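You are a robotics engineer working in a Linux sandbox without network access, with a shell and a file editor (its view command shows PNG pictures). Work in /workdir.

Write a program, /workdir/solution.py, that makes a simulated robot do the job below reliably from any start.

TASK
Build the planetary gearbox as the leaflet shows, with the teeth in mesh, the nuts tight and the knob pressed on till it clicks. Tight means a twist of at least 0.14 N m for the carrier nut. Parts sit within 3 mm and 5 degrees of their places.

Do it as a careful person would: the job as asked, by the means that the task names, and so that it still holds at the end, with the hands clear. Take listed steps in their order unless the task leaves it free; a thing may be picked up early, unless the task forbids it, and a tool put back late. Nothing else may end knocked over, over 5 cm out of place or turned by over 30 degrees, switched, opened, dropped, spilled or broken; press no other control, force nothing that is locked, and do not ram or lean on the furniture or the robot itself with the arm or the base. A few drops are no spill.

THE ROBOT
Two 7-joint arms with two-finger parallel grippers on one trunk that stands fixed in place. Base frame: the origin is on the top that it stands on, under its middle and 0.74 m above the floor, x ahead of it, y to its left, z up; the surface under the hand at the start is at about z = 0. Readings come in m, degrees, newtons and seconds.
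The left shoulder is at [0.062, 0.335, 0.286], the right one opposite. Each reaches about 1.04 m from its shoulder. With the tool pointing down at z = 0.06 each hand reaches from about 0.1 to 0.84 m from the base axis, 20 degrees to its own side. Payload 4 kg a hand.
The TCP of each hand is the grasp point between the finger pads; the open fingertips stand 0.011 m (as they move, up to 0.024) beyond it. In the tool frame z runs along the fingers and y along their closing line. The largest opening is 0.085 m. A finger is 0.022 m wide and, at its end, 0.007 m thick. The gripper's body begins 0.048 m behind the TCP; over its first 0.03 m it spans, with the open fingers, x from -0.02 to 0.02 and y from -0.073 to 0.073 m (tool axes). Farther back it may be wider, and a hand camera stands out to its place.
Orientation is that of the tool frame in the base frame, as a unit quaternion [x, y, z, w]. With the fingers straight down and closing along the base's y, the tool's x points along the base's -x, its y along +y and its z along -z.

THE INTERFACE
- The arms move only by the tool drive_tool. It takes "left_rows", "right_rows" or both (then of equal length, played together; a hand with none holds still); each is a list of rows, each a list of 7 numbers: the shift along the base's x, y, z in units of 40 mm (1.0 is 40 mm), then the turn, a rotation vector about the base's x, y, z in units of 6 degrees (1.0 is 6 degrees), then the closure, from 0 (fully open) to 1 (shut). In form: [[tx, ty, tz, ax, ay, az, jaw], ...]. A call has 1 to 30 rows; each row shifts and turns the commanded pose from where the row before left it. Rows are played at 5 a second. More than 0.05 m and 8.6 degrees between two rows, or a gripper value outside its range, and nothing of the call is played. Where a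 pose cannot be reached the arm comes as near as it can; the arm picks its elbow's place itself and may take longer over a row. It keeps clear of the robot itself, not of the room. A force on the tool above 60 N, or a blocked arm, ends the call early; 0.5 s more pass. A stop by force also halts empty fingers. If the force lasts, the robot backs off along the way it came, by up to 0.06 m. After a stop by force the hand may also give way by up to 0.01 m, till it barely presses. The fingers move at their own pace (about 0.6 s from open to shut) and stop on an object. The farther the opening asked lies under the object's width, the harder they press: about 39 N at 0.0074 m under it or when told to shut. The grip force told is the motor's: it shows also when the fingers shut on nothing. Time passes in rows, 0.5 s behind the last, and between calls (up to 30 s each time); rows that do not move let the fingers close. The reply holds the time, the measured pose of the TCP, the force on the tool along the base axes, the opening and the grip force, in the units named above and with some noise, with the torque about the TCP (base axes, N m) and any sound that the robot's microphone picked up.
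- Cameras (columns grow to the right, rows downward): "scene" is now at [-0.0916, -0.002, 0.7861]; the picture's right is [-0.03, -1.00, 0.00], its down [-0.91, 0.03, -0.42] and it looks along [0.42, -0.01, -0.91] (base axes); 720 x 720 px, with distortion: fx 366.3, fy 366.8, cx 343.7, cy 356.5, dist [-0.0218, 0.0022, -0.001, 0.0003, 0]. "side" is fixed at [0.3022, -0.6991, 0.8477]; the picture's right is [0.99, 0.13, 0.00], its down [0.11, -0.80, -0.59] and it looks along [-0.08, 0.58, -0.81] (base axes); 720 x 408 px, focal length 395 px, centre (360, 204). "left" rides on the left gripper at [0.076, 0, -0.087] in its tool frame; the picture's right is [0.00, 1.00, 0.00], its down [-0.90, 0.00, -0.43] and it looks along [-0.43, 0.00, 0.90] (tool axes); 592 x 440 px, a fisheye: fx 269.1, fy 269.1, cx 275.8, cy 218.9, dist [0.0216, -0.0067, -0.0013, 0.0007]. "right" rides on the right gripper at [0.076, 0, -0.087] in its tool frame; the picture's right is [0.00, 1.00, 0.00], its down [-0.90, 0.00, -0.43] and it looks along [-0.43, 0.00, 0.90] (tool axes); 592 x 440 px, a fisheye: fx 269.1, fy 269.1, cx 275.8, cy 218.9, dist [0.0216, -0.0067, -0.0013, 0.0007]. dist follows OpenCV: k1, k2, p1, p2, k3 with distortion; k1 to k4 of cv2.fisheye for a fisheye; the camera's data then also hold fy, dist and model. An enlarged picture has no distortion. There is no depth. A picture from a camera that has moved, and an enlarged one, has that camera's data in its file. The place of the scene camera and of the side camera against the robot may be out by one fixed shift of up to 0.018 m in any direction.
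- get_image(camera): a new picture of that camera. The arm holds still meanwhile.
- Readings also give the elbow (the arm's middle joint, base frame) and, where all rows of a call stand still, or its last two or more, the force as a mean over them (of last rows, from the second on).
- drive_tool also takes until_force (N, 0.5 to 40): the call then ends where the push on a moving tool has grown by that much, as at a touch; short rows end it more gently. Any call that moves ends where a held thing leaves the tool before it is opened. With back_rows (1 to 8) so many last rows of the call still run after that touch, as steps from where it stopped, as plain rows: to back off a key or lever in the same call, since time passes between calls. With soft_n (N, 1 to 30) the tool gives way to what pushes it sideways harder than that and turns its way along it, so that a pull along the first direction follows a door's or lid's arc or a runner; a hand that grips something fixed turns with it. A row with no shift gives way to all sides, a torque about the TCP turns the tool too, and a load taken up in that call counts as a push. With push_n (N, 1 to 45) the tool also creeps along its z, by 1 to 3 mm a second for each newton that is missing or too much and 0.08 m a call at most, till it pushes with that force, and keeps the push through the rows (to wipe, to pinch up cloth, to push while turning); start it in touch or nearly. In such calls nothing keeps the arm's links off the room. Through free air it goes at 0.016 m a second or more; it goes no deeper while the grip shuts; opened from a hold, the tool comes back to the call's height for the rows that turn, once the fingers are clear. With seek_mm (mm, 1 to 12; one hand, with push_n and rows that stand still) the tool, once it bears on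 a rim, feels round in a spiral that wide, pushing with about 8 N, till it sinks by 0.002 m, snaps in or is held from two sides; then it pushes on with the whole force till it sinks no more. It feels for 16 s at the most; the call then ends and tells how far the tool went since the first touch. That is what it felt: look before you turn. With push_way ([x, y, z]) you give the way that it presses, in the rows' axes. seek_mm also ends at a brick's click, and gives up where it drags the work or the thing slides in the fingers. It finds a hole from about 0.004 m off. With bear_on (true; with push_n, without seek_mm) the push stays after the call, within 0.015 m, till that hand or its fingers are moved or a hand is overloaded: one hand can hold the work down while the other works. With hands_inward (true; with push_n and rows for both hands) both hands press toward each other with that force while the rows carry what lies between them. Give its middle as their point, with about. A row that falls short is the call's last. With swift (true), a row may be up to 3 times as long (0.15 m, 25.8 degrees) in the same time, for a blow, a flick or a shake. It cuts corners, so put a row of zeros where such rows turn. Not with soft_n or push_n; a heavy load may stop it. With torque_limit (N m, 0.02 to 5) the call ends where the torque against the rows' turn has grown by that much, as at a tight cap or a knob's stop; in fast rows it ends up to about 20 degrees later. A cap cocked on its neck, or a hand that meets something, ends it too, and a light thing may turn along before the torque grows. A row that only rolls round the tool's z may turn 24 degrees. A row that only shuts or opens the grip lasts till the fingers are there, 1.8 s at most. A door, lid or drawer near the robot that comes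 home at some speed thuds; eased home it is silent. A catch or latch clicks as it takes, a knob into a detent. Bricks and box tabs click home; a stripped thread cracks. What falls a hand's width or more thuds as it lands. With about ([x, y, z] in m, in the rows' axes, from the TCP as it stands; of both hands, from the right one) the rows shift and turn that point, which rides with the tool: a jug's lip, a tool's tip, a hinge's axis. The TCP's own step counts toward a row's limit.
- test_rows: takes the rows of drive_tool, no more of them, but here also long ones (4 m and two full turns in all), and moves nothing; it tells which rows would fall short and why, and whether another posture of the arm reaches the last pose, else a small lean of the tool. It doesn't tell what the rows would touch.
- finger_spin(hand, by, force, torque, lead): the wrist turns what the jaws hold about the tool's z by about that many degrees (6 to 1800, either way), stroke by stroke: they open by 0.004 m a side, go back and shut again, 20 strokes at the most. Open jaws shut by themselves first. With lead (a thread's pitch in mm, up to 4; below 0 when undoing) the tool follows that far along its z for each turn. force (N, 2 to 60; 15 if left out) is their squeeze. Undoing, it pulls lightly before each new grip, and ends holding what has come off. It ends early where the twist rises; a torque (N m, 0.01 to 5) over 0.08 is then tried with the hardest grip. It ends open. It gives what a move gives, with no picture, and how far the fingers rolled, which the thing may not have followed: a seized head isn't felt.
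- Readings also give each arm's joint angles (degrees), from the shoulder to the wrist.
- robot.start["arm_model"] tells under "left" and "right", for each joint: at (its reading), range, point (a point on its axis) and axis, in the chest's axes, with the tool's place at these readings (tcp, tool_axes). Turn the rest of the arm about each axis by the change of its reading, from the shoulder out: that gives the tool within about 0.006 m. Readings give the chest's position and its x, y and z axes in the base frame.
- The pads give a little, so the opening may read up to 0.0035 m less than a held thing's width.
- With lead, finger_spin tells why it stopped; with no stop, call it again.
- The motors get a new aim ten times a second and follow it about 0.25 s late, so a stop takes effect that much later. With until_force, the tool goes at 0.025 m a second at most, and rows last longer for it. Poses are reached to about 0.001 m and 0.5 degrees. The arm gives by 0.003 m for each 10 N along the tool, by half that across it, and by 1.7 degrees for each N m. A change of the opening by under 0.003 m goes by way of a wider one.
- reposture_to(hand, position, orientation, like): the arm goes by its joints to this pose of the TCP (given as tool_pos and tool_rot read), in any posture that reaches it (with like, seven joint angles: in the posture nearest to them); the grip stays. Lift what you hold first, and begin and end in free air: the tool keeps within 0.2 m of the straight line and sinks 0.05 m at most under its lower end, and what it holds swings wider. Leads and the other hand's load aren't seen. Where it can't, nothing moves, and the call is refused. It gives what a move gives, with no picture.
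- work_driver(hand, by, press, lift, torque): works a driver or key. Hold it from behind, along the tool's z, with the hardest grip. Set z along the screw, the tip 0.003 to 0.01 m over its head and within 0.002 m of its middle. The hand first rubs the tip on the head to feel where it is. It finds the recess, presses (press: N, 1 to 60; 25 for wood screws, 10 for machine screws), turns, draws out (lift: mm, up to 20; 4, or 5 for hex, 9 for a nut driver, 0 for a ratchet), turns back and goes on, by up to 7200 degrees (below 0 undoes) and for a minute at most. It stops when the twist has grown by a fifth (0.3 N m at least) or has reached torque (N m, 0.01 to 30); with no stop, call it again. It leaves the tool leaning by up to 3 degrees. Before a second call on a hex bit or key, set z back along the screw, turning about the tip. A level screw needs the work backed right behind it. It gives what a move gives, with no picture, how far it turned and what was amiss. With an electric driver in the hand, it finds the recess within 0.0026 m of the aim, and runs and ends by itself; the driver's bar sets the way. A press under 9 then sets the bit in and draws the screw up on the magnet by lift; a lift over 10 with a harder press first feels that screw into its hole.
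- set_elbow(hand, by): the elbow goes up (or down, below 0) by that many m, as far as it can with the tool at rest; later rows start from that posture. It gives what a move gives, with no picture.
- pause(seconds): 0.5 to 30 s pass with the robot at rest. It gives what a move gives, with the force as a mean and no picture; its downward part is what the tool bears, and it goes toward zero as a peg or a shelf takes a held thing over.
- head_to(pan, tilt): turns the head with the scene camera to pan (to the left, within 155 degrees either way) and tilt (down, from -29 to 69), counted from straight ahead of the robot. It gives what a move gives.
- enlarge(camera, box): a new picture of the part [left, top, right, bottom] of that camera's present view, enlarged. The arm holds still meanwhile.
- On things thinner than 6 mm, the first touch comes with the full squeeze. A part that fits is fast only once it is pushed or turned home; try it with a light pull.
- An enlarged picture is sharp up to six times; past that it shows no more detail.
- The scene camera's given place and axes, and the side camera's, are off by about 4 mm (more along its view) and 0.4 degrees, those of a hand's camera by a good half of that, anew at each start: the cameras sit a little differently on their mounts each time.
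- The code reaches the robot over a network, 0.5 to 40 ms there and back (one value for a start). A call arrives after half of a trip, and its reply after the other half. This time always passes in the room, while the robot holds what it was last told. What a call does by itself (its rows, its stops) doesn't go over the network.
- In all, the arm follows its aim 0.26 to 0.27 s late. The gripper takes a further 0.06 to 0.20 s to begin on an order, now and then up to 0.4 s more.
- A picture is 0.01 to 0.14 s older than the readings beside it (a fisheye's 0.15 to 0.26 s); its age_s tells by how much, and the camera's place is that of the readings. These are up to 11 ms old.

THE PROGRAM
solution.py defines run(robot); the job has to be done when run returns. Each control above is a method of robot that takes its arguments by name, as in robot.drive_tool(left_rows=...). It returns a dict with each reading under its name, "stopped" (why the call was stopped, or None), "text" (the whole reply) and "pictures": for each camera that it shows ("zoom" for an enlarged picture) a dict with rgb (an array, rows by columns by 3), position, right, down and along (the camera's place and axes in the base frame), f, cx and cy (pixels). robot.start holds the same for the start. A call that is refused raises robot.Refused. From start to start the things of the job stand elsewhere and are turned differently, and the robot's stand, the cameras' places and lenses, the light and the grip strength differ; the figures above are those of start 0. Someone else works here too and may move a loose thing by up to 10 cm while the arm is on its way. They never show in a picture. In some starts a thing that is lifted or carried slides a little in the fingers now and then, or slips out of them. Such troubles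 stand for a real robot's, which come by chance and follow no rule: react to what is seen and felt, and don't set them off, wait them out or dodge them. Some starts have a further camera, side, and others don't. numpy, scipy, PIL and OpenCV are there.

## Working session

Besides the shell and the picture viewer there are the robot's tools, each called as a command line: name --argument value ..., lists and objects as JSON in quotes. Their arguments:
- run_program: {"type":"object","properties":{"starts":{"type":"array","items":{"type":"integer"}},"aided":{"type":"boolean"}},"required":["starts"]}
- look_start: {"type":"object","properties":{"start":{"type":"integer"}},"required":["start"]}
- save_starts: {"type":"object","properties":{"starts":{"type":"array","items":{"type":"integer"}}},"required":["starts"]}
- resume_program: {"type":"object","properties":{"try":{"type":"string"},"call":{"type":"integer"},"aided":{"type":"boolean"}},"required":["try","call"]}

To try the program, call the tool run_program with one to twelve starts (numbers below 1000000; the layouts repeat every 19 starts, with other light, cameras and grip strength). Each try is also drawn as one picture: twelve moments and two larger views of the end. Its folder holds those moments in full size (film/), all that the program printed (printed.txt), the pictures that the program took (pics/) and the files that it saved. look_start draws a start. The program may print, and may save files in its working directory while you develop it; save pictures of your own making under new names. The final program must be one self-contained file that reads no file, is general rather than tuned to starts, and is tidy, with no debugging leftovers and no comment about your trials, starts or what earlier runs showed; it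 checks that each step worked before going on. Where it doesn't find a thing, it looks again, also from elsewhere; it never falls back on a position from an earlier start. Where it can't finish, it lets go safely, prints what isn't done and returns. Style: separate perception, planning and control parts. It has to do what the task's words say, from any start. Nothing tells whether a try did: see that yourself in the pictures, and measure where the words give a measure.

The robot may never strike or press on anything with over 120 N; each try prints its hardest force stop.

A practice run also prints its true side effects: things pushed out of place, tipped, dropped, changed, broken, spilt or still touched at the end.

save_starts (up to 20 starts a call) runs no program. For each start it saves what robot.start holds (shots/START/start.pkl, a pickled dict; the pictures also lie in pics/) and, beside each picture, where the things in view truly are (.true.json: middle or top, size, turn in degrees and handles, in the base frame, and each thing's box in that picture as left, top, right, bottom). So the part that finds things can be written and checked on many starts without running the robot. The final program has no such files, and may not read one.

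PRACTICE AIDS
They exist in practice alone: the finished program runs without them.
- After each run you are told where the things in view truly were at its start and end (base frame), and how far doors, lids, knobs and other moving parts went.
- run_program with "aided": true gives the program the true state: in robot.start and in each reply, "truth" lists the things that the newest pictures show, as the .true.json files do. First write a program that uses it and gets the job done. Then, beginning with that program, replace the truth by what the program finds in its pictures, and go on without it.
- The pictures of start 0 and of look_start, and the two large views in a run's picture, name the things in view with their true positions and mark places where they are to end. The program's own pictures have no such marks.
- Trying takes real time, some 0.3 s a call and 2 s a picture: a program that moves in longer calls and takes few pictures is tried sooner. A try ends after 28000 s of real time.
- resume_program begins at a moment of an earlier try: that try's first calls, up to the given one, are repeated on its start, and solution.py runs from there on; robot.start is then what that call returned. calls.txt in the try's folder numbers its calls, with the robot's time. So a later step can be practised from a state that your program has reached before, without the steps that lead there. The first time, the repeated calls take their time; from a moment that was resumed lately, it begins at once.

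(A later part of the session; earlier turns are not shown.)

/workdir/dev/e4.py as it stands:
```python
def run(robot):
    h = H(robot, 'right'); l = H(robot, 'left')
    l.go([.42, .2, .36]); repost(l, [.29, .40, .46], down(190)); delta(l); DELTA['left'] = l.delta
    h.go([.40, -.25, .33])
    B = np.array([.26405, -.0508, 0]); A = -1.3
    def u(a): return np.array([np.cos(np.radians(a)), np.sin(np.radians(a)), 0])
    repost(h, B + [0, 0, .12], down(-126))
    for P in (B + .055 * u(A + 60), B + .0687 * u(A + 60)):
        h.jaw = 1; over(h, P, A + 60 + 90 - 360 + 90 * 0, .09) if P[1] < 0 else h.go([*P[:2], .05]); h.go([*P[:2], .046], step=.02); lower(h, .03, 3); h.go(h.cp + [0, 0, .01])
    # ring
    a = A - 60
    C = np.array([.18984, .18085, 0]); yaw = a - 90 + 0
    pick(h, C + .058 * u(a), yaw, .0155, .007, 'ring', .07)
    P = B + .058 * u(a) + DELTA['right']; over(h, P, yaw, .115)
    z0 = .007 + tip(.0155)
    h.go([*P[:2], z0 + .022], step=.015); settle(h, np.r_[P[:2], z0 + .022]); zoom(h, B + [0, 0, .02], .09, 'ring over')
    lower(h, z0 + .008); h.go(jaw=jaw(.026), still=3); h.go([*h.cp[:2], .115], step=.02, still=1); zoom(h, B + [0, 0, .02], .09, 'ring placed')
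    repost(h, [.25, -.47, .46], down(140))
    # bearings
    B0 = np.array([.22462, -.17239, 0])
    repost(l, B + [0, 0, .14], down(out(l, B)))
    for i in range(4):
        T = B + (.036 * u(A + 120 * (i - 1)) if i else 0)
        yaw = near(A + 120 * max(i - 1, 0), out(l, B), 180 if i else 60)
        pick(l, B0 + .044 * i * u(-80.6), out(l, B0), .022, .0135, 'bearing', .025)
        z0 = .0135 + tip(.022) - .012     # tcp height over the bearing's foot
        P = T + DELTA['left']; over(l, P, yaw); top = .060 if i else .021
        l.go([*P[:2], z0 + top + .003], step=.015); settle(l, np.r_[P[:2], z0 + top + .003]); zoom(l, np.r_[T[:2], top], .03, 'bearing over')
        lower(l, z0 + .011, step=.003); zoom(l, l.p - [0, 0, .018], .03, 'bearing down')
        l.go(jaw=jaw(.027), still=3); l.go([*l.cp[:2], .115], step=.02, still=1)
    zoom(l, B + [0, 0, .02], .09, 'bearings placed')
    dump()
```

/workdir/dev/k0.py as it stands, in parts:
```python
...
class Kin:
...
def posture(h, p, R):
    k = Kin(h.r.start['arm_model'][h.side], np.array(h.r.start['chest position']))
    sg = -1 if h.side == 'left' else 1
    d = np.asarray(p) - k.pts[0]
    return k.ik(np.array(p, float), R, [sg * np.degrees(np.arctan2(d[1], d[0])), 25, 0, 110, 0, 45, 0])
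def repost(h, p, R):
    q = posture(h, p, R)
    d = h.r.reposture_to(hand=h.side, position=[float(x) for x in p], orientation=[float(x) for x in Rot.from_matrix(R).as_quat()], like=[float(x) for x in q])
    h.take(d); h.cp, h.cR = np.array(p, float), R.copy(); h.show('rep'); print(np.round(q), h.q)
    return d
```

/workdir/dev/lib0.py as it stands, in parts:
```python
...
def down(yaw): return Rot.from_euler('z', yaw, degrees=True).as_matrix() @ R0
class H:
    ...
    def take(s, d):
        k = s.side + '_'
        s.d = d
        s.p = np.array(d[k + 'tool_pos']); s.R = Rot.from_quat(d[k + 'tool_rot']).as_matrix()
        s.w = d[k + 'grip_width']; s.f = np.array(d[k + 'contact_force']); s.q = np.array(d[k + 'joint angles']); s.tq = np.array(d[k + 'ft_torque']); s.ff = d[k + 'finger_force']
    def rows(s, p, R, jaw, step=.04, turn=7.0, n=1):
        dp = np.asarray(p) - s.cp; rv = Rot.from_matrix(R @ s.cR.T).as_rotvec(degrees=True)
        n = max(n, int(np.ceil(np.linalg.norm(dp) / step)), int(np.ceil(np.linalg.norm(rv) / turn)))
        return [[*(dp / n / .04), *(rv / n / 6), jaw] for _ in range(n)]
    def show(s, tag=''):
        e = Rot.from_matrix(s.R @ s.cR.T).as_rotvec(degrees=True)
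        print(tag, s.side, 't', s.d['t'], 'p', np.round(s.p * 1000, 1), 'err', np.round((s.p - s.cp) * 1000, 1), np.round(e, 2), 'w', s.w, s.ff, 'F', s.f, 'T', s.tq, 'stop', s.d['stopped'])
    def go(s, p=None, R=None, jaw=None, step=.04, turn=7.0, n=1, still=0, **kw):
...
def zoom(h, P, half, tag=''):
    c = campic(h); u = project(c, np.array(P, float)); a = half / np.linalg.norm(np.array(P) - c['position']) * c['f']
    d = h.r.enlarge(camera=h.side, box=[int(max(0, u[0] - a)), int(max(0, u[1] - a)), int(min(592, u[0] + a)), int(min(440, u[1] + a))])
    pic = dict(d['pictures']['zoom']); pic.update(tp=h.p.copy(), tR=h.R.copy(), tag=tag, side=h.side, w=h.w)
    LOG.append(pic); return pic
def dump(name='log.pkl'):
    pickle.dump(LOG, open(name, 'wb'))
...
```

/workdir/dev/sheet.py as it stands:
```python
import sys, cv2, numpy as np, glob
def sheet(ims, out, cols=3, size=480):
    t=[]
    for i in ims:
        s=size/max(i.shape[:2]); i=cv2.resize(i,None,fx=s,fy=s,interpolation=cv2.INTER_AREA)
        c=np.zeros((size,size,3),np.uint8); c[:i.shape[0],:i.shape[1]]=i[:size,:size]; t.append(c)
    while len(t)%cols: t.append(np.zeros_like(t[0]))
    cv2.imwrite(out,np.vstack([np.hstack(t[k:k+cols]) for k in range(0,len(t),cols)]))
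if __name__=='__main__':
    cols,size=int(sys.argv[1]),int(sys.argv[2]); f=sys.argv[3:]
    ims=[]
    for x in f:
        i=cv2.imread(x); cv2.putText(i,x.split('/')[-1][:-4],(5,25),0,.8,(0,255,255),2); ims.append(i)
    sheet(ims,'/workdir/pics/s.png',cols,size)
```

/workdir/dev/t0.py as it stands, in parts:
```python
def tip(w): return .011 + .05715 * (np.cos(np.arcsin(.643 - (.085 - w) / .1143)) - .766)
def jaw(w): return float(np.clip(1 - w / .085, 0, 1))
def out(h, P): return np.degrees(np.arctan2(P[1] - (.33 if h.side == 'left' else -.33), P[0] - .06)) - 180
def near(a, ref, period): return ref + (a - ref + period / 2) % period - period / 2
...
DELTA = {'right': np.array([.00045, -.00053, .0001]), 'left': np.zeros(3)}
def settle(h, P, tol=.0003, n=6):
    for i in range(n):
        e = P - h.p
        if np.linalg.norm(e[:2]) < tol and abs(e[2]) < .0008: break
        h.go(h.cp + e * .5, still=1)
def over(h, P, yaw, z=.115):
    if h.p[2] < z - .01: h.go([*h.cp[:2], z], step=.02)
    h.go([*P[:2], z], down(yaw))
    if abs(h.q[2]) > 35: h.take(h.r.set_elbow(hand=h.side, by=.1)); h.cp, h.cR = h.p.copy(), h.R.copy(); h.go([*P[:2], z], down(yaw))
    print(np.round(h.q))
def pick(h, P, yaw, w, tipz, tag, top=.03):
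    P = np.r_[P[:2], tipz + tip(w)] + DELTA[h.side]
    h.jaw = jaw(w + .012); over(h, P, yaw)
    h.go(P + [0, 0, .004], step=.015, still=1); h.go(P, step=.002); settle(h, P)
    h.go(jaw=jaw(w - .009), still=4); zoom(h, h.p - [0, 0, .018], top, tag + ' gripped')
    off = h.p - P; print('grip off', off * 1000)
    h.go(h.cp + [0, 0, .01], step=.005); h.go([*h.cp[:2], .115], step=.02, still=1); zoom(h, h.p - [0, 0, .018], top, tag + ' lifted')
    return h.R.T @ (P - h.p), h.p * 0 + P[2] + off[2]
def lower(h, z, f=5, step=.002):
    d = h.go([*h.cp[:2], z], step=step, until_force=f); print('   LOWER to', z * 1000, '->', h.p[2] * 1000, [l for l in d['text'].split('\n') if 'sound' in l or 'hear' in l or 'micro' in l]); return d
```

```bash
cd /workdir; sed -n '5,36p' runs/006_start0/printed.txt | cut -c1-135; grep -E "LOWER|delta" runs/006_start0/printed.txt; python3 dev/sheet.py 4 390 $(ls runs/006_start0/pics/*zoom.png | sed -n '1,8p;15,16p;20,21p')
```

```text
 right t 11.6 p [ 401.8 -250.6  330.6] err [ 1.8 -0.6  0.6] [-0.23 -0.23 -0.  ] w 0.085 0.0 F [-0.3 -0.4 -0.8] T [ 0.04 -0.02  0.  ] st
rep right t 20.4 p [264.5 -50.7 119.7] err [ 0.5  0.1 -0.3] [-0.15 -0.21  0.  ] w 0.085 0.0 F [-0.1 -0.2 -0.2] T [0.02 0.02 0.  ] stop 
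[ 54.  21.   0. 121.  -0.  38.   0.] [ 5.400e+01  2.130e+01  2.000e-01  1.209e+02  3.000e-01  3.780e+01
 -1.000e-01]
 right t 23.5 p [293.   -2.8  90.7] err [0.4 1.  0.7] [-0.22  0.06 -0.13] w 0.0002 31.3 F [-0.2 -0.4 -0.1] T [ 0.    0.01 -0.01] stop N
[ 70.  31.  22. 113. -17.  39. -69.]
 right t 24.7 p [293.1  -3.6  44.5] err [ 0.5  0.2 -1.5] [-0.22  0.06  0.09] w 0.0002 31.2 F [-1.2 -0.2  0. ] T [-0.01  0.02  0.01] sto
 right t 26.4 p [292.9  -3.5  37.8] err [0.3 0.3 7.8] [-0.22  0.06  0.09] w 0.0002 31.5 F [ 0.7 -1.   1. ] T [0.   0.02 0.01] stop stop
   LOWER to 30.0 -> 37.8 []
 right t 27.2 p [292.5  -5.   48.3] err [-0.4 -1.5  0.5] [ 0.08 -0.14  0.  ] w 0.0002 30.9 F [-0.1  0.3  0.5] T [ 0.01  0.   -0.02] sto
 right t 27.9 p [298.    6.1  48.7] err [-1.7 -1.8 -1.3] [0. 0. 0.] w 0.0002 31.2 F [-0.1  0.6 -0.8] T [-0.01  0.01  0.02] stop None
 right t 28.7 p [298.    5.9  45.1] err [-1.7 -2.  -0.9] [0. 0. 0.] w 0.0002 31.6 F [ 0.2 -0.1 -0.9] T [0.01 0.   0.01] stop None
 right t 30.0 p [298.5   7.4  42. ] err [-1.2 -0.5 12. ] [0. 0. 0.] w 0.0002 30.8 F [ 0.5 -0.8  0.2] T [0.   0.03 0.02] stop stopped in
   LOWER to 30.0 -> 42.0 []
 right t 30.7 p [299.4   6.8  52.1] err [ 0.9 -0.6  0.1] [ 0.08 -0.14 -0.11] w 0.0002 31.2 F [ 1.3 -0.4 -0.5] T [-0.01 -0.02 -0.01] sto
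 right t 32.1 p [298.9   7.  115.9] err [ 0.4 -0.4  0.9] [ 0.19 -0.17  0.  ] w 0.0278 0.2 F [-0.8 -0.3 -0.2] T [-0.04  0.03  0.02] stop
 right t 34.5 p [218.5 130.1 114.2] err [ 0.4  0.7 -0.8] [ 0.   0.  -0.1] w 0.0278 0.0 F [0.2 0.7 1. ] T [0.   0.   0.04] stop None
[ 74.  36.   5.  94.  -4.  50. -39.]
 right t 36.4 p [217.8 129.2  35.2] err [-0.3 -0.2 -0.2] [ 0.11  0.03 -0.21] w 0.0278 0.0 F [ 0.   0.  -0.5] T [-0.01  0.02 -0.02] stop
 right t 37.6 p [219.1 130.6  31.3] err [ 1.   1.2 -0.1] [ 0.19  0.17 -0.21] w 0.0278 0.1 F [0.5 0.  0.1] T [ 0.02 -0.01  0.05] stop No
 right t 38.5 p [218.6 129.3  31.2] err [ 0.9  0.4 -0.3] [ 0.19  0.17 -0.21] w 0.0278 0.1 F [-0.6 -0.6 -0.3] T [-0.01 -0.01 -0.01] stop
 right t 39.5 p [219.  129.4  32.4] err [1.6 0.5 0.8] [ 0.19  0.17 -0.21] w 0.0278 0.2 F [0.7 0.2 0.8] T [ 0.03  0.02 -0.01] stop None
 right t 40.4 p [218.9 129.4  32.3] err [1.9 0.4 1.2] [ 0.19  0.17 -0.21] w 0.0278 0.1 F [ 0.6 -0.1 -0.2] T [ 0.01 -0.02  0.02] stop No
 right t 41.4 p [217.8 128.4  31.1] err [ 1.2 -0.6  0.4] [ 0.19  0.17 -0.21] w 0.0278 0.1 F [-0.4 -0.5  0.2] T [ 0.01 -0.04 -0.02] stop
 right t 42.3 p [217.7 129.7  32.3] err [0.9 0.2 1.4] [ 0.19  0.17 -0.21] w 0.0278 0.0 F [-0.7 -0.4 -0.4] T [ 0.01  0.   -0.01] stop No
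 right t 43.3 p [219.1 129.4  31.3] err [2.1 0.  0.8] [ 0.19  0.17 -0.21] w 0.0278 0.1 F [ 0.3  0.  -0.1] T [-0.01  0.01  0.03] stop No
 right t 45.2 p [219.  129.4  31.3] err [2.  0.  0.8] [ 0.19  0.17 -0.21] w 0.0148 28.8 F [-0.3  1.5  0. ] T [-0.03 -0.02  0.03] stop N
grip off [ 0.85703715 -0.04552251 -0.13818289]
 right t 46.2 p [218.5 129.7  41.2] err [1.5 0.3 0.7] [ 0.11  0.03 -0.21] w 0.0148 28.6 F [ 0.  -1.  -0.7] T [-0.02 -0.03 -0.03] stop N
 right t 47.8 p [218.6 129.2 116.7] err [ 1.6 -0.2  1.7] [ 0.11  0.03 -0.21] w 0.0148 28.7 F [ 0.5  0.1 -0.3] T [-0.02 -0.03  0.01] sto
 right t 50.3 p [ 293.7 -101.7  112.6] err [ 1.3  0.5 -2.4] [ 0.19  0.17 -0.21] w 0.0061 0.0 F [ 0.8  1.  -0.2] T [-0.02  0.05  0.01] s
[ 49.  20.   6. 125.  -4.  35. -12.]
delta [ 0.47810673 -0.00691046  0.        ]
   LOWER to 30.0 -> 37.8 []
   LOWER to 30.0 -> 42.0 []
   LOWER to 39.338182889701734 -> 42.1 []
   LOWER to 36.6316825556875 -> 45.0 []
   LOWER to 36.6316825556875 -> 39.9 []
   LOWER to 36.6316825556875 -> 63.6 []
   LOWER to 36.6316825556875 -> 40.7 []
```

View /workdir/pics/s.png

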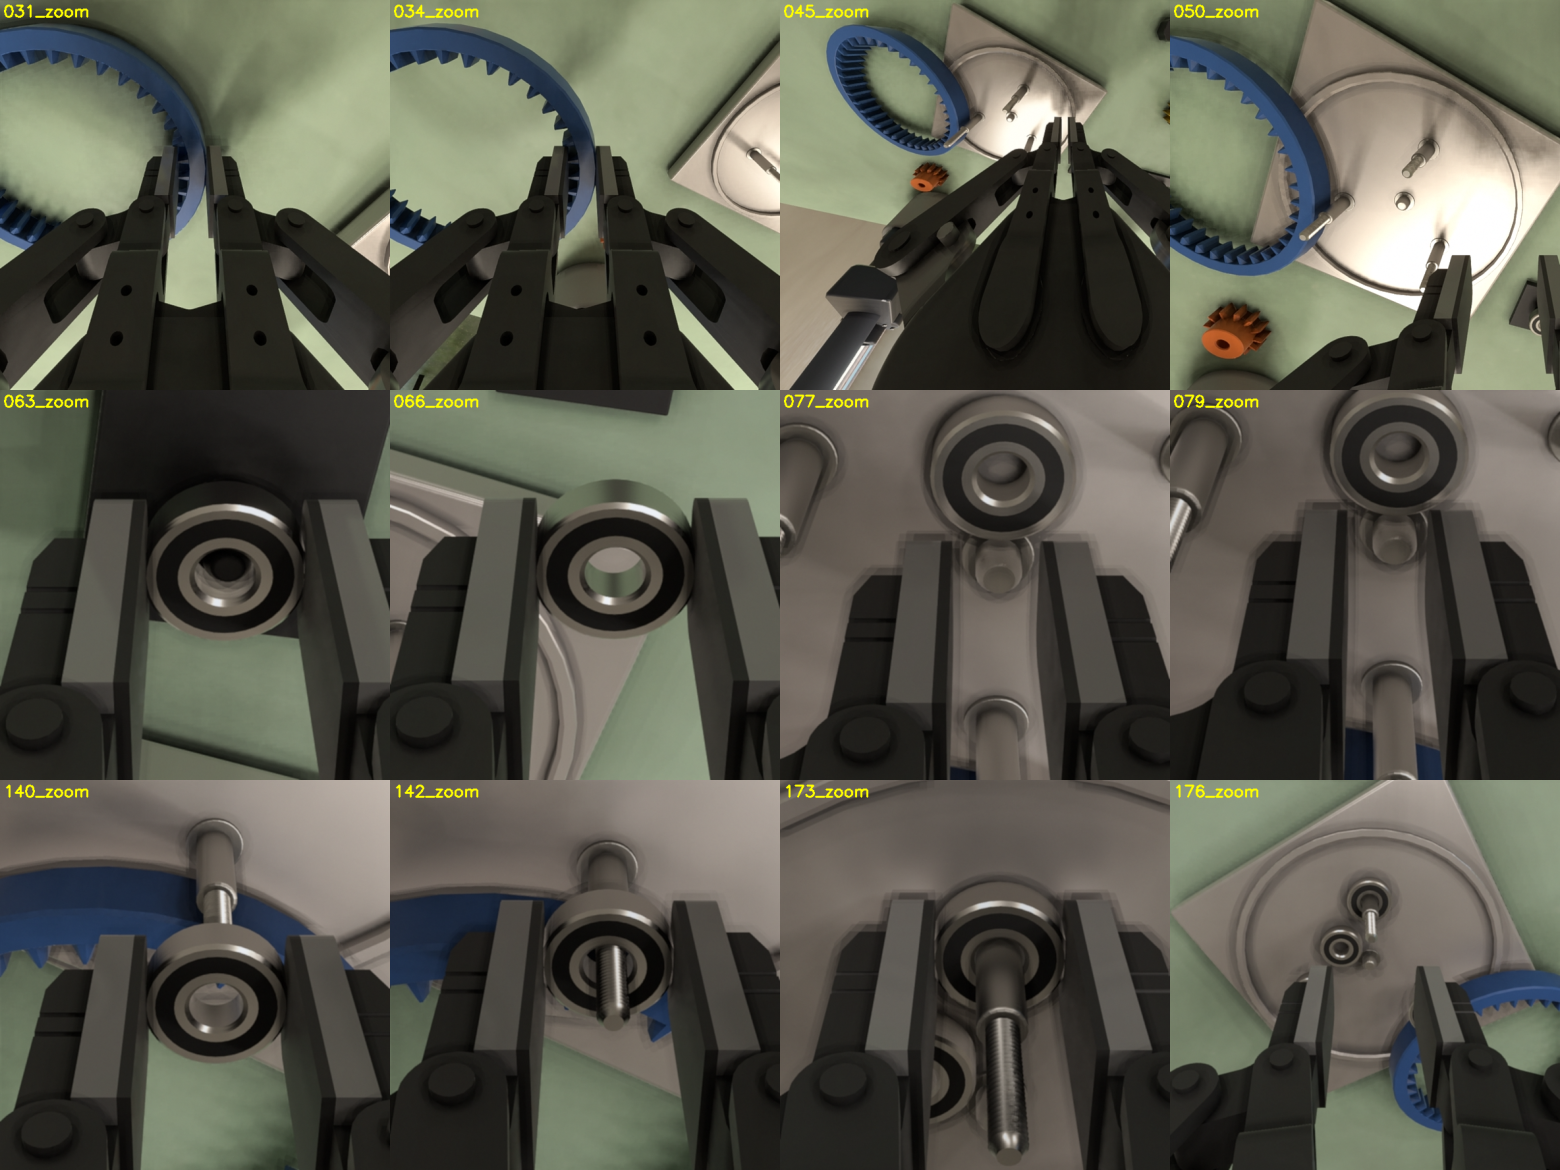

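```bash
cd /workdir; sed -n '35p' runs/006_start0/printed.txt; sed -n '56,82p' runs/006_start0/printed.txt | cut -c1-170; grep -n "stop [^N]" runs/006_start0/printed.txt | cut -c1-20,125-260
```

```text
 right t 50.3 p [ 293.7 -101.7  112.6] err [ 1.3  0.5 -2.4] [ 0.19  0.17 -0.21] w 0.0061 0.0 F [ 0.8  1.  -0.2] T [-0.02  0.05  0.01] stop stopped in row 7 (right hand): the held thing left the tool; the commanded pose is now the measured one
 left t 75.3 p [ 225.3 -172.    37.6] err [ 0.2  0.4 -0. ] [0.   0.   0.09] w 0.0339 0.1 F [-0.3  1.2 -0.1] T [ 0.   -0.02  0.01] stop None
 left t 76.3 p [ 225.4 -172.1   37.7] err [0.4 0.5 0.1] [0.   0.   0.09] w 0.0339 0.1 F [ 0.1 -0.2 -0.4] T [ 0.   -0.01  0.01] stop None
 left t 77.2 p [ 224.1 -173.3   37.5] err [-0.7 -0.6 -0.1] [0.   0.   0.09] w 0.0339 0.1 F [0.7 0.2 0.9] T [-0.03  0.03  0.02] stop None
 left t 78.2 p [ 225.3 -172.3   37.5] err [-0.  -0.  -0.2] [0.   0.   0.09] w 0.0339 0.1 F [ 0.4 -0.1 -0.4] T [ 0.    0.   -0.01] stop None
 left t 80.1 p [ 225.4 -172.3   37.5] err [ 0.1 -0.  -0.2] [0.   0.   0.09] w 0.022 38.1 F [-0.2  0.4 -0.1] T [-0.01  0.    0.05] stop None
grip off [ 0.30189327  0.09691046 -0.13168256]
 left t 81.3 p [ 224.7 -171.8   46.7] err [-0.6  0.5 -1. ] [-0.16 -0.03  0.09] w 0.022 38.6 F [-0.2 -0.4  0.2] T [ 0.01 -0.05  0.02] stop None
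 left t 82.9 p [ 223.4 -172.7  115.7] err [-1.9 -0.4  0.7] [-0.16 -0.03  0.09] w 0.022 38.1 F [-0.7  0.1 -1.4] T [-0.01  0.01  0.04] stop None
 left t 84.3 p [265.3 -53.7 115.6] err [ 0.8 -2.9  0.6] [-0.16 -0.04 -0.04] w 0.022 38.7 F [ 0.4  0.7 -0.3] T [-0.03  0.    0.  ] stop None
[ 61.  30.  -1. 105.   1.  44.  -1.]
 left t 85.9 p [265.4 -53.8  51.3] err [ 0.9 -3.   1.7] [-0.06 -0.1  -0.14] w 0.0109 0.1 F [ 0.3 -0.2  3.7] T [ 0.   -0.02  0.  ] stop None
 left t 86.8 p [264.9 -53.5  50.8] err [ 0.8 -4.2  2. ] [-0.02 -0.26 -0.04] w 0.0127 0.0 F [ 0.2 -0.2 -0.6] T [ 0.   -0.01  0.01] stop stopped in row 2 (left hand): the h
 left t 87.7 p [265.1 -53.   51.1] err [ 0.4 -0.8  0.9] [-0.06 -0.1  -0.  ] w 0.0131 0.1 F [ 0.2 -0.6 -0.1] T [-0.01  0.01  0.01] stop None
 left t 88.7 p [264.9 -52.   51.2] err [ 0.5 -0.9  1.7] [-0.06 -0.1  -0.  ] w 0.0131 0.1 F [ 0.2 -1.   0.7] T [ 0.    0.   -0.01] stop None
 left t 89.6 p [265.  -52.   50.2] err [ 0.8 -1.5  1.5] [0. 0. 0.] w 0.0131 0.2 F [-0.2  1.2  0.8] T [ 0.04  0.01 -0.01] stop None
 left t 90.6 p [264.8 -51.   49. ] err [ 0.8 -1.1  0.6] [0. 0. 0.] w 0.0131 0.2 F [-0.5 -0.6  0. ] T [0.01 0.01 0.02] stop None
 left t 91.5 p [264.8 -51.1  49. ] err [ 0.9 -1.3  0.3] [0. 0. 0.] w 0.0131 0.1 F [ 0.1 -0.7  0.1] T [0.01 0.   0.  ] stop None
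 left t 92.9 p [264.8 -49.6  45. ] err [0.9 0.2 8.4] [-0.04  0.16 -0.  ] w 0.0131 0.0 F [0.  1.6 1.2] T [-0.01  0.03  0.03] stop stopped in row 4 (left hand): the force o
   LOWER to 36.6316825556875 -> 45.0 []
 left t 94.7 p [264.8 -49.7  45. ] err [ 0.  -0.1  0. ] [ 0.04 -0.16  0.  ] w 0.027 0.0 F [-0.3 -0.7  0.2] T [0.   0.04 0.  ] stop None
 left t 96.2 p [265.7 -50.8 116.6] err [ 0.9 -1.2  1.6] [-0.06 -0.1   0.  ] w 0.027 0.1 F [0.3 0.4 0.1] T [-0.01 -0.02 -0.04] stop None
 left t 98.0 p [ 231.2 -215.2  114.7] err [-1.1  0.6 -0.3] [ 0.25 -0.04  0.25] w 0.0339 0.0 F [-0.6  0.3  0.1] T [-0.02  0.    0.03] stop None
[70. 46. -5. 74.  4. 60. -4.]
 left t 99.7 p [ 231.  -215.1   41.9] err [-1.3  0.7  0.3] [-0.16 -0.03 -0.32] w 0.0339 0.0 F [-0.2 -0.6  0. ] T [ 0.03 -0.03  0.04] stop None
 left t 100.9 p [ 230.8 -215.4   37.3] err [-1.5  0.4 -0.3] [-0.16 -0.03 -0.32] w 0.0339 0.1 F [-0.5 -0.5  0.7] T [-0.01 -0.01  0.  ] stop None
 left t 101.8 p [ 232.1 -216.3   37.2] err [-0.9 -0.3 -0.6] [-0.16 -0.03 -0.16] w 0.0339 0.0 F [-0.4 -0.3  0. ] T [ 0.   -0.04 -0.01] stop None
 left t 102.8 p [ 232.  -216.4   37.4] err [-1.1 -0.6 -0.6] [-0.16 -0.03 -0.32] w 0.0339 0.1 F [-0.6 -0.9 -0.5] T [ 0.   -0.01  0.01] stop None
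12: right t 26.4 p [.01] stop stopped in row 6 (right hand): the force on the tool changed by as much as was asked; the commanded pose now lies on the row's
17: right t 30.0 p [top stopped in row 4 (right hand): the force on the tool changed by as much as was asked; the commanded pose now lies on the row's line,
35: right t 50.3 p [ 0.05  0.01] stop stopped in row 7 (right hand): the held thing left the tool; the commanded pose is now the measured one
37: right t 51.0 p [03] stop stopped in row 1 (right hand): the held thing left the tool; the commanded pose is now the measured one
44: right t 59.1 p [ 0.   -0.04] stop stopped in row 8 (right hand): the force on the tool changed by as much as was asked; the commanded pose now lies on t
67: left t 86.8 p [21  0.01] stop stopped in row 2 (left hand): the held thing left the tool; the commanded pose is now the measured one
73: left t 92.9 p [23] stop stopped in row 4 (left hand): the force on the tool changed by as much as was asked; the commanded pose now lies on the row's li
100: left t 125.1 p 0.03 -0.02] stop stopped in row 18 (left hand): the force on the tool changed by as much as was asked; the commanded pose now lies on th
127: left t 155.9 p 0.02  0.01] stop stopped in row 11 (left hand): the force on the tool changed by as much as was asked; the commanded pose now lies on th
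154: left t 187.6 p 1 -0.04] stop stopped in row 18 (left hand): the force on the tool changed by as much as was asked; the commanded pose now lies on the r
```

```bash
cd /workdir
python3 - <<'EOF'
s=open('dev/lib0.py').read()
s=s.replace("""        return [[*(dp / n / .04), *(rv / n / 6), jaw] for _ in range(n)]""","""        if step > .006:
            n = int(np.ceil(n * 1.5)) + 1; w = np.sin(np.pi * (np.arange(n) + .5) / n); w /= w.sum()
        else: w = np.ones(n) / n
        return [[*(dp * k / .04), *(rv * k / 6), jaw] for k in w]""")
s=s.replace("'stop', s.d['stopped'])","(s.d['stopped'] or '')[28:60], [l for l in s.d['text'].split('\\n') if 'ound' in l or 'heard' in l])")
open('dev/lib0.py','w').write(s)
s=open('dev/e4.py').read()
a=s.index("    for P in (B + .055"); b=s.index("    # ring")
s=s[:a]+s[b:]
s=s.replace(".0155, .007, 'ring'",".0145, .0055, 'ring'").replace("z0 = .007 + tip","z0 = .0055 + tip").replace("lower(h, z0 + .008)","lower(h, z0 + .012)").replace("top = .060 if i else .021","top = .060 if i else .023")
s=s.replace("    dump()","""    repost(l, [.29, .40, .46], down(190))
    repost(h, [.35, -.22, .14], down(-160))
    # sun
    S = np.array([.3587, -.2237, 0]); yaw = near(A, out(h, B), 60)
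    pick(h, S, out(h, S), .028, .0125, 'sun', .04); z0 = .0125 + tip(.028)
    P = B + DELTA['right']; over(h, P, yaw, .125); h.go([*P[:2], z0 + .026], step=.015); settle(h, np.r_[P[:2], z0 + .026]); zoom(h, h.p - [0, 0, .018], .04, 'sun over')
    lower(h, z0 + .012); zoom(h, h.p - [0, 0, .018], .04, 'sun down'); h.go(jaw=jaw(.033), still=3); h.go([*h.cp[:2], .125], step=.02, still=1)
    for i, S in enumerate(([.319, .2742], [.228, .344], [.101, .023])):
        T = B + .036 * u(A + 120 * i); yaw = near(A + 120 * i, out(h, B), 180)
        if i == 2: robot.head_to(pan=90, tilt=60); h.go([.2, 0, .125])
        pick(h, np.array(S), out(h, S) - 50 * (i == 2), .028, .0125, 'planet', .04)
        if i == 2: h.go([.2, 0, .125])
        P = T + DELTA['right']; over(h, P, yaw, .125); h.go([*P[:2], z0 + .064], step=.015); settle(h, np.r_[P[:2], z0 + .064])
        lower(h, z0 + .012, step=.003); zoom(h, h.p - [0, 0, .018], .04, 'planet down'); h.go(jaw=jaw(.033), still=3); h.go([*h.cp[:2], .125], step=.02, still=1)
        h.jaw = 0; over(h, B, yaw, .125); h.go(still=2); zoom(h, B + [0, 0, .02], .085, 'planet placed')
    dump()""")
open('dev/e4.py','w').write(s)
EOF
cat dev/lib0.py dev/k0.py dev/t0.py dev/e4.py > solution.py
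```

```text
(no output)
```

run_program --starts '[0]' --aided true

```text
start 0: the program ran to its end; ended at 388 s after 239 calls; force stops 0; side effects: none; picture: runs/007_start0/film.png
truly, at the start (base frame, m): gearbox base middle [0.264, -0.051, 0.03], turned -91.0 degrees; ring gear middle [0.19, 0.18, 0.008], turned -95.0 degrees; ball bearing middle [0.225, -0.173, 0.016], turned -81.0 degrees; ball bearing middle [0.232, -0.216, 0.016], turned -81.0 degrees; ball bearing middle [0.239, -0.26, 0.016], turned -81.0 degrees; ball bearing middle [0.247, -0.303, 0.016], turned -81.0 degrees; ball bearing middle [0.254, -0.346, 0.016], turned -81.0 degrees; sun gear middle [0.359, -0.224, 0.024], turned -119.0 degrees; planet gear middle [0.228, 0.344, 0.011], turned -177.0 degrees; planet gear middle [0.319, 0.274, 0.011], turned -137.0 degrees; planet gear middle [0.101, 0.023, 0.011], turned 125.0 degrees; planet carrier middle [0.493, -0.444, 0.006], turned 179.0 degrees; carrier nut middle [0.397, 0.037, 0.007], turned 179.0 degrees; carrier nut middle [0.406, -0.412, 0.007], turned -98.0 degrees; carrier nut middle [0.412, -0.145, 0.007], turned 40.0 degrees; drive knob middle [0.362, -0.352, 0.009], turned -5.0 degrees
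truly, at the end (base frame, m): gearbox base middle [0.264, -0.051, 0.03], turned -91.0 degrees; ring gear middle [0.264, -0.051, 0.022], turned -95.0 degrees; ball bearing middle [0.264, -0.051, 0.019], turned -71.0 degrees; ball bearing middle [0.301, -0.052, 0.019], turned -11.0 degrees; ball bearing middle [0.247, -0.02, 0.019], turned -70.0 degrees; ball bearing middle [0.246, -0.082, 0.019], turned -119.0 degrees; ball bearing middle [0.254, -0.347, 0.016], turned -81.0 degrees; sun gear middle [0.264, -0.051, 0.039], turned -78.0 degrees; planet gear middle [0.158, 0.352, 0.011], turned -175.0 degrees; planet gear middle [0.301, -0.052, 0.026], turned 154.0 degrees; planet gear middle [0.246, -0.082, 0.026], turned 150.0 degrees; planet carrier middle [0.493, -0.444, 0.006], turned 179.0 degrees; carrier nut middle [0.397, 0.037, 0.007], turned 179.0 degrees; carrier nut middle [0.406, -0.412, 0.007], turned -98.0 degrees; carrier nut middle [0.412, -0.145, 0.007], turned 40.0 degrees; drive knob middle [0.362, -0.352, 0.009], turned -5.0 degrees
 0.   -0.03 -0.01]  []
 right t 360.2 p [100.8  21.8  36. ] err [ 0.8 -0.3 -1.2] [ 0.08  0.14 -0.13] w 0.0286 38.4 F [0.2 0.4 0.4] T [ 0.01  0.   -0.03]  []
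grip off [-0.65      -0.67      -0.3748645]
 right t 361.4 p [102.1  23.2  45.3] err [ 2.1  1.1 -1.9] [ 0.08  0.14 -0.13] w 0.0286 38.3 F [ 0.   0.4 -0.6] T [-0.03 -0.01 -0.01]  []
 right t 363.6 p [101.   22.3 113.6] err [ 1.   0.2 -1.4] [ 0.08  0.14 -0.13] w 0.0286 38.3 F [-0.4 -0.4  0.2] T [ 0.04  0.   -0.02]  []
 right t 365.4 p [200.4  -0.8 124.9] err [ 0.4 -0.8 -0.1] [-0.07  0.22 -0.13] w 0.0286 37.9 F [-0.2 -0.1 -0.3] T [0.   0.03 0.01]  []
 right t 367.3 p [246.1 -83.  123.9] err [ 0.3 -0.9 -1.1] [ 0.1   0.06 -0.55] w 0.0286 38.3 F [-0.1 -0.3 -0.2] T [-0.01  0.02  0.01]  []
[ 42.  18. -13. 126.   6.  36.  -2.]
 right t 368.7 p [246.5 -82.1  98.5] err [ 0.7 -0.  -1.8] [ 0.1   0.06 -0.55] w 0.0286 38.3 F [ 0.6 -0.3 -0.5] T [0.01 0.01 0.01]  []
 right t 370.0 p [246.5 -81.3  99.7] err [ 1.1  0.8 -1.5] [ 0.1   0.06 -0.55] w 0.0286 39.1 F [-0.1 -0.2  0.1] T [ 0.03 -0.01 -0.01]  []
 right t 371.4 p [246.4 -81.4  99.7] err [ 1.3  1.1 -1.7] [ 0.1   0.06 -0.55] w 0.0286 38.8 F [ 0.7 -0.6 -0.2] T [-0.01  0.04 -0.02]  []
 right t 372.7 p [245.7 -82.6 100.7] err [ 0.9  0.2 -1. ] [ 0.1   0.06 -0.55] w 0.0286 38.1 F [ 0.6  0.2 -0.6] T [-0.01 -0.03  0.  ]  []
 right t 374.1 p [246.6 -82.8 101. ] err [ 1.8 -0.2 -0.5] [ 0.1   0.06 -0.55] w 0.0286 38.4 F [-0.1  0.6 -1.4] T [ 0.04 -0.01  0.  ]  []
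 right t 375.5 p [245.5 -81.7  99.6] err [ 1.1  0.5 -1.6] [ 0.1   0.06 -0.55] w 0.0286 38.6 F [-0.6  0.7 -0.4] T [-0.02  0.03  0.03]  []
 right t 376.8 p [245.6 -82.5 100.6] err [ 1.  -0.1 -0.9] [ 0.1   0.06 -0.55] w 0.0286 38.0 F [ 0.3 -0.8  0.7] T [-0.01  0.    0.01]  []
 right t 381.0 p [245.5 -82.3  51. ] err [0.9 0.1 2.7] [ 0.1   0.06 -0.55] w 0.0286 37.9 F [0.  0.6 1.3] T [-0.01  0.01 -0.02] d): the force on the tool change []
   LOWER to 48.27486450383754 -> 51.0 []
 right t 383.0 p [245.5 -82.3  51.1] err [0.  0.  0.1] [0. 0. 0.] w 0.0331 0.1 F [-0.5 -0.2  1.5] T [ 0.02  0.01 -0.01]  []
 right t 385.1 p [245.6 -81.7 124.9] err [ 0.1  0.6 -0.1] [0. 0. 0.] w 0.0331 0.1 F [ 0.7 -0.3  0. ] T [ 0.01  0.02 -0.03]  []
 right t 386.3 p [264.2 -50.8 125.5] err [0.1 0.  0.5] [ 0.04  0.16 -0.03] w 0.0851 0.1 F [ 0.3  0.1 -0.4] T [-0.01 -0.02 -0.02]  []
[ 43.  22. -13. 120.   7.  39.  -3.]
 right t 387.8 p [264.2 -51.  125.9] err [ 0.1 -0.2  0.9] [ 0.1   0.06 -0.03] w 0.0851 0.0 F [-0.6  0.  -0.4] T [ 0.02  0.01 -0.03]  []
```

```bash
cd /workdir; grep -E "LOWER|held" runs/007_start0/printed.txt | cut -c1-150; grep -B3 -A0 "grip off" runs/007_start0/printed.txt | tail -14 | cut -c1-150; ls runs/007_start0/pics/*zoom.png | wc -l; python3 dev/sheet.py 4 390 $(ls runs/007_start0/pics/*zoom.png | sed -n '3p;4p;21p;23p;25p;28p;29p;30p;33p;35p;36p;37p')
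```

```text
   LOWER to 41.83818288970173 -> 47.6 []
   LOWER to 36.6316825556875 -> 40.800000000000004 []
   LOWER to 36.6316825556875 -> 41.300000000000004 []
   LOWER to 36.6316825556875 -> 40.599999999999994 []
   LOWER to 36.6316825556875 -> 64.0 []
   LOWER to 48.27486450383754 -> 52.400000000000006 []
   LOWER to 48.27486450383754 -> 52.8 []
   LOWER to 48.27486450383754 -> 48.0 []
   LOWER to 48.27486450383754 -> 51.0 []
 right t 265.3 p [319.3 273.3  36.5] err [-0.  -0.5  0. ] [-0.13  0.19 -0.05] w 0.0397 0.1 F [ 0.9 -0.9 -0.4] T [0.01 0.01 0.01]  []
 right t 266.6 p [318.3 273.4  37.7] err [-1.1 -0.6  1.3] [-0.03  0.25 -0.05] w 0.0397 0.0 F [ 0.  -0.2  0. ] T [0.03 0.03 0.02]  []
 right t 269.0 p [318.3 273.4  37.9] err [-1.1 -0.6  1.5] [-0.03  0.25 -0.05] w 0.0282 31.1 F [0.  0.2 0.9] T [ 0.01 -0.02 -0.02]  []
grip off [-1.15      -0.27       1.5251355]
--
 right t 309.0 p [227.9 343.   35.7] err [ 0.3  0.2 -1.5] [ 0.09  0.07 -0.22] w 0.0403 0.1 F [ 0.7 -0.3 -1.1] T [-0.03  0.   -0.01]  []
 right t 310.3 p [228.3 343.4  36.2] err [ 0.4  0.4 -1.3] [-0.07  0.09 -0.22] w 0.0407 0.1 F [-0.5 -1.   0. ] T [-0.01 -0.01  0.05]  []
 right t 312.5 p [228.3 343.4  36.1] err [ 0.4  0.4 -1.4] [-0.07  0.09 -0.13] w 0.0182 0.0 F [ 1.2  0.1 -0.6] T [ 0.01 -0.05 -0.02]  []
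grip off [-0.15      -0.07      -0.2748645]
--
 right t 356.5 p [101.8  22.9  37.2] err [ 1.6  0.6 -0.4] [ 0.08  0.14 -0.13] w 0.0405 0.0 F [ 0.5 -0.2 -0.5] T [0.02 0.01 0.  ]  []
 right t 357.9 p [100.7  21.8  36. ] err [ 0.7 -0.3 -1.2] [-0.07  0.22 -0.13] w 0.0405 0.0 F [-0.4  0.9 -0.4] T [ 0.   -0.03 -0.01]  []
 right t 360.2 p [100.8  21.8  36. ] err [ 0.8 -0.3 -1.2] [ 0.08  0.14 -0.13] w 0.0286 38.4 F [0.2 0.4 0.4] T [ 0.01  0.   -0.03]  []
grip off [-0.65      -0.67      -0.3748645]
37
```

View /workdir/pics/s.png

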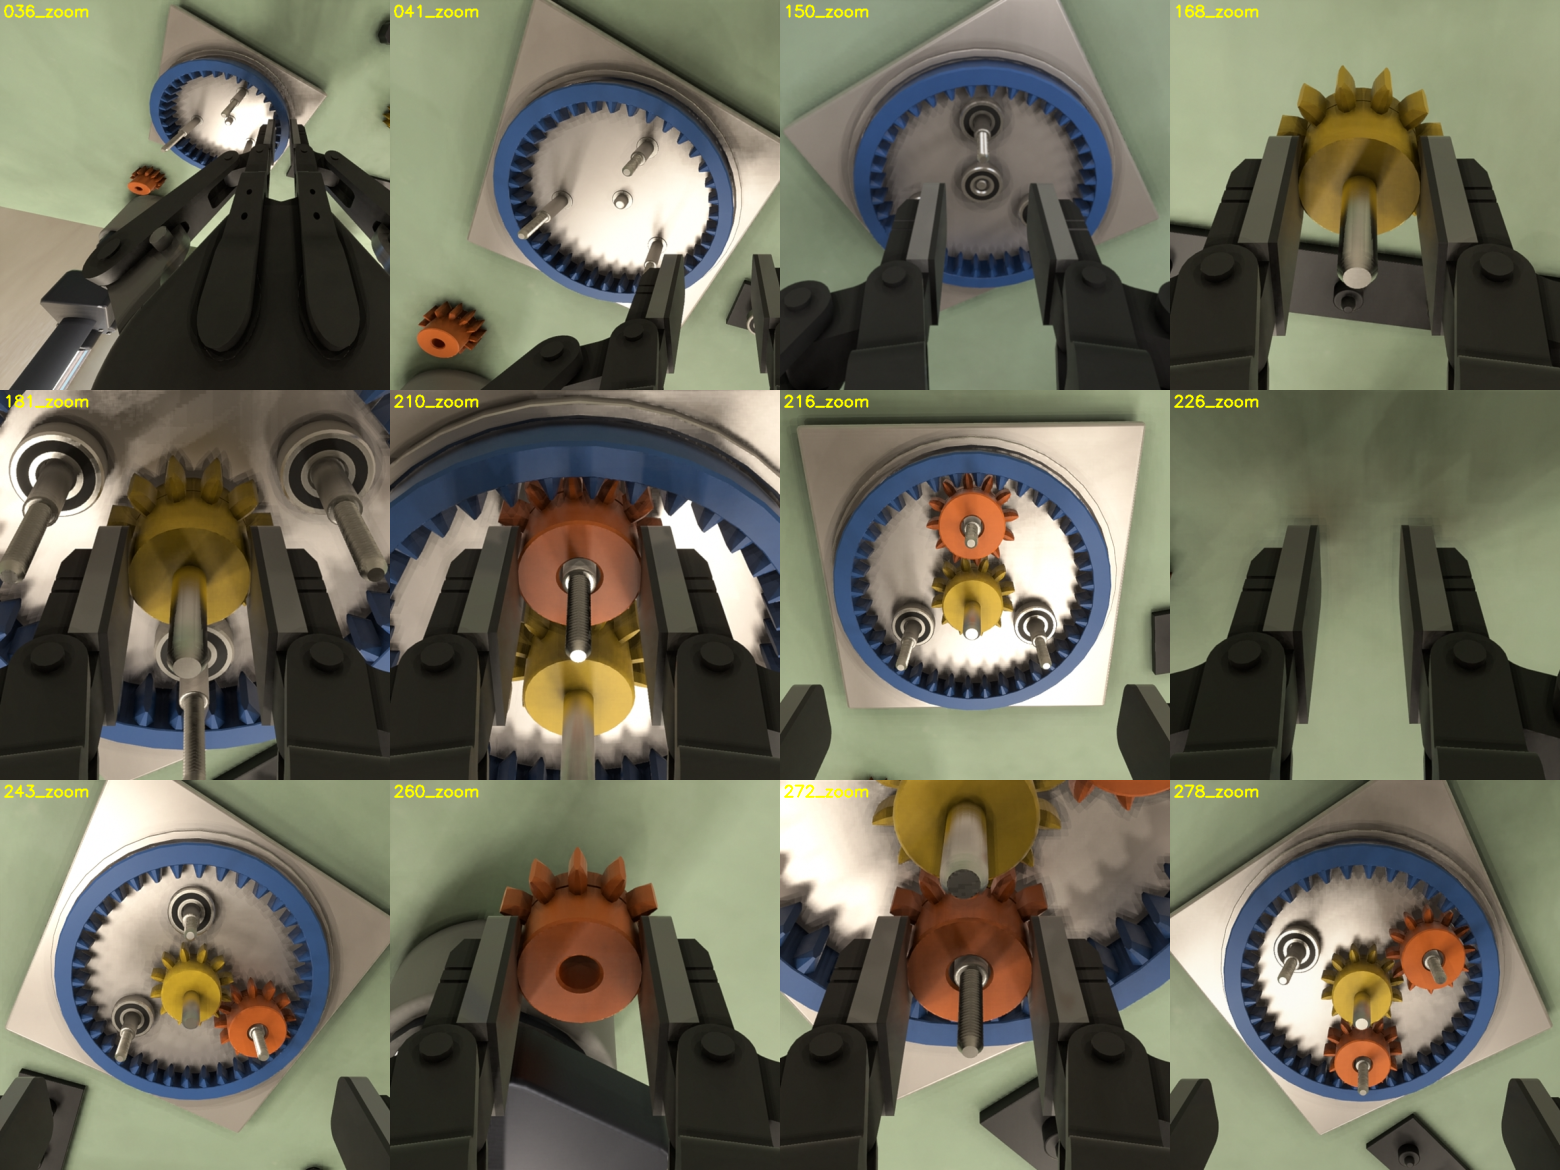

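```bash
cd /workdir
python3 - <<'EOF'
s=open('dev/k0.py').read()
s=s.replace("""k = Kin(h.r.start['arm_model'][h.side], np.array(h.r.start['chest position']))""","""k = Kin(MODEL[h.side], np.array([0, 0, .2857]))""")
import pickle
s+="MODEL = "+repr(pickle.load(open('dev/start0.pkl','rb'))['arm_model'])+"\n"
open('dev/k0.py','w').write(s)
EOF
tail -3 runs/007_start0/calls.txt
cat > dev/e5.py <<'EOF'
def run(robot):
    print(list(robot.start)); 
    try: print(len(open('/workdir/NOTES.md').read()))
    except Exception as e: print(e)
    h = H(robot, 'right'); l = H(robot, 'left'); DELTA['left'] = np.array([.00048, 0, 0])
    B = np.array([.26405, -.0508, 0]); A = -1.3
    def u(a): return np.array([np.cos(np.radians(a)), np.sin(np.radians(a)), 0])
    def view(tag): h.jaw = 0; over(h, B, out(h, B), .135); h.go(still=2); zoom(h, B + [0, 0, .035], .06, tag)
    robot.head_to(pan=0, tilt=65)
    S = np.array([.158, .352]); i = 1; z0 = .0125 + tip(.028)
    T = B + .036 * u(A + 120 * i); yaw = near(A + 120 * i, out(h, B), 180)
    pick(h, S, out(h, S), .028, .0125, 'planet', .04)
    P = T + DELTA['right']; over(h, P, yaw, .125); h.go([*P[:2], z0 + .064], step=.015); settle(h, np.r_[P[:2], z0 + .064])
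    lower(h, z0 + .012, step=.003); zoom(h, h.p - [0, 0, .018], .04, 'planet down'); h.go(jaw=jaw(.033), still=3); view('planets')
    # carrier
    C = np.array([.4929, -.4443, 0]); a = near(-91.5, out(h, C) + 90, 120); g = .0146
    pick(h, C + g * u(a), a - 90, .058, .0015, 'carrier', .055); z0 = .0015 + tip(.058)
    b = near(A, out(h, B) + 90, 120); P = B + g * u(b) + DELTA['right']; over(h, P, b - 90, .125)
    h.go([*P[:2], z0 + .066], step=.015); settle(h, np.r_[P[:2], z0 + .066]); zoom(h, h.p - [0, 0, .018], .055, 'carrier over')
    lower(h, z0 + .036); zoom(h, h.p - [0, 0, .018], .055, 'carrier down'); h.go(jaw=jaw(.066), still=3); view('carrier placed')
    # nut
    N = np.array([.41125, -.14405, 0]); pick(h, N, out(h, N), .0195, .0065, 'nut', .025); z0 = .0065 + tip(.0195)
    P = B + .036 * u(A) + DELTA['right']; over(h, P, out(h, B), .125)
    h.go([*P[:2], z0 + .063], step=.015); settle(h, np.r_[P[:2], z0 + .063]); lower(h, z0 + .044, 4); zoom(h, h.p - [0, 0, .018], .03, 'nut down')
    for k in range(4):
        d = robot.finger_spin(hand='right', by=720, lead=1.0, torque=.2); h.take(d); h.show('spin'); print({k: v for k, v in d.items() if k not in ('truth', 'pictures', 'text') and not k.startswith(('left_', 'right_', 'chest', 'head'))}, h.q)
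        print([t for t in robot.get_image(camera='right')['truth'] if t['name'] == 'carrier nut' and t['centre'][2] > .03])
        zoom(h, h.p - [0, 0, .018], .03, 'nut spun')
    dump()
EOF
cat dev/lib0.py dev/k0.py dev/t0.py dev/e5.py > solution.py
```

```text
237 386.3 s drive_tool
238 387.8 s drive_tool
239 387.9 s enlarge
```

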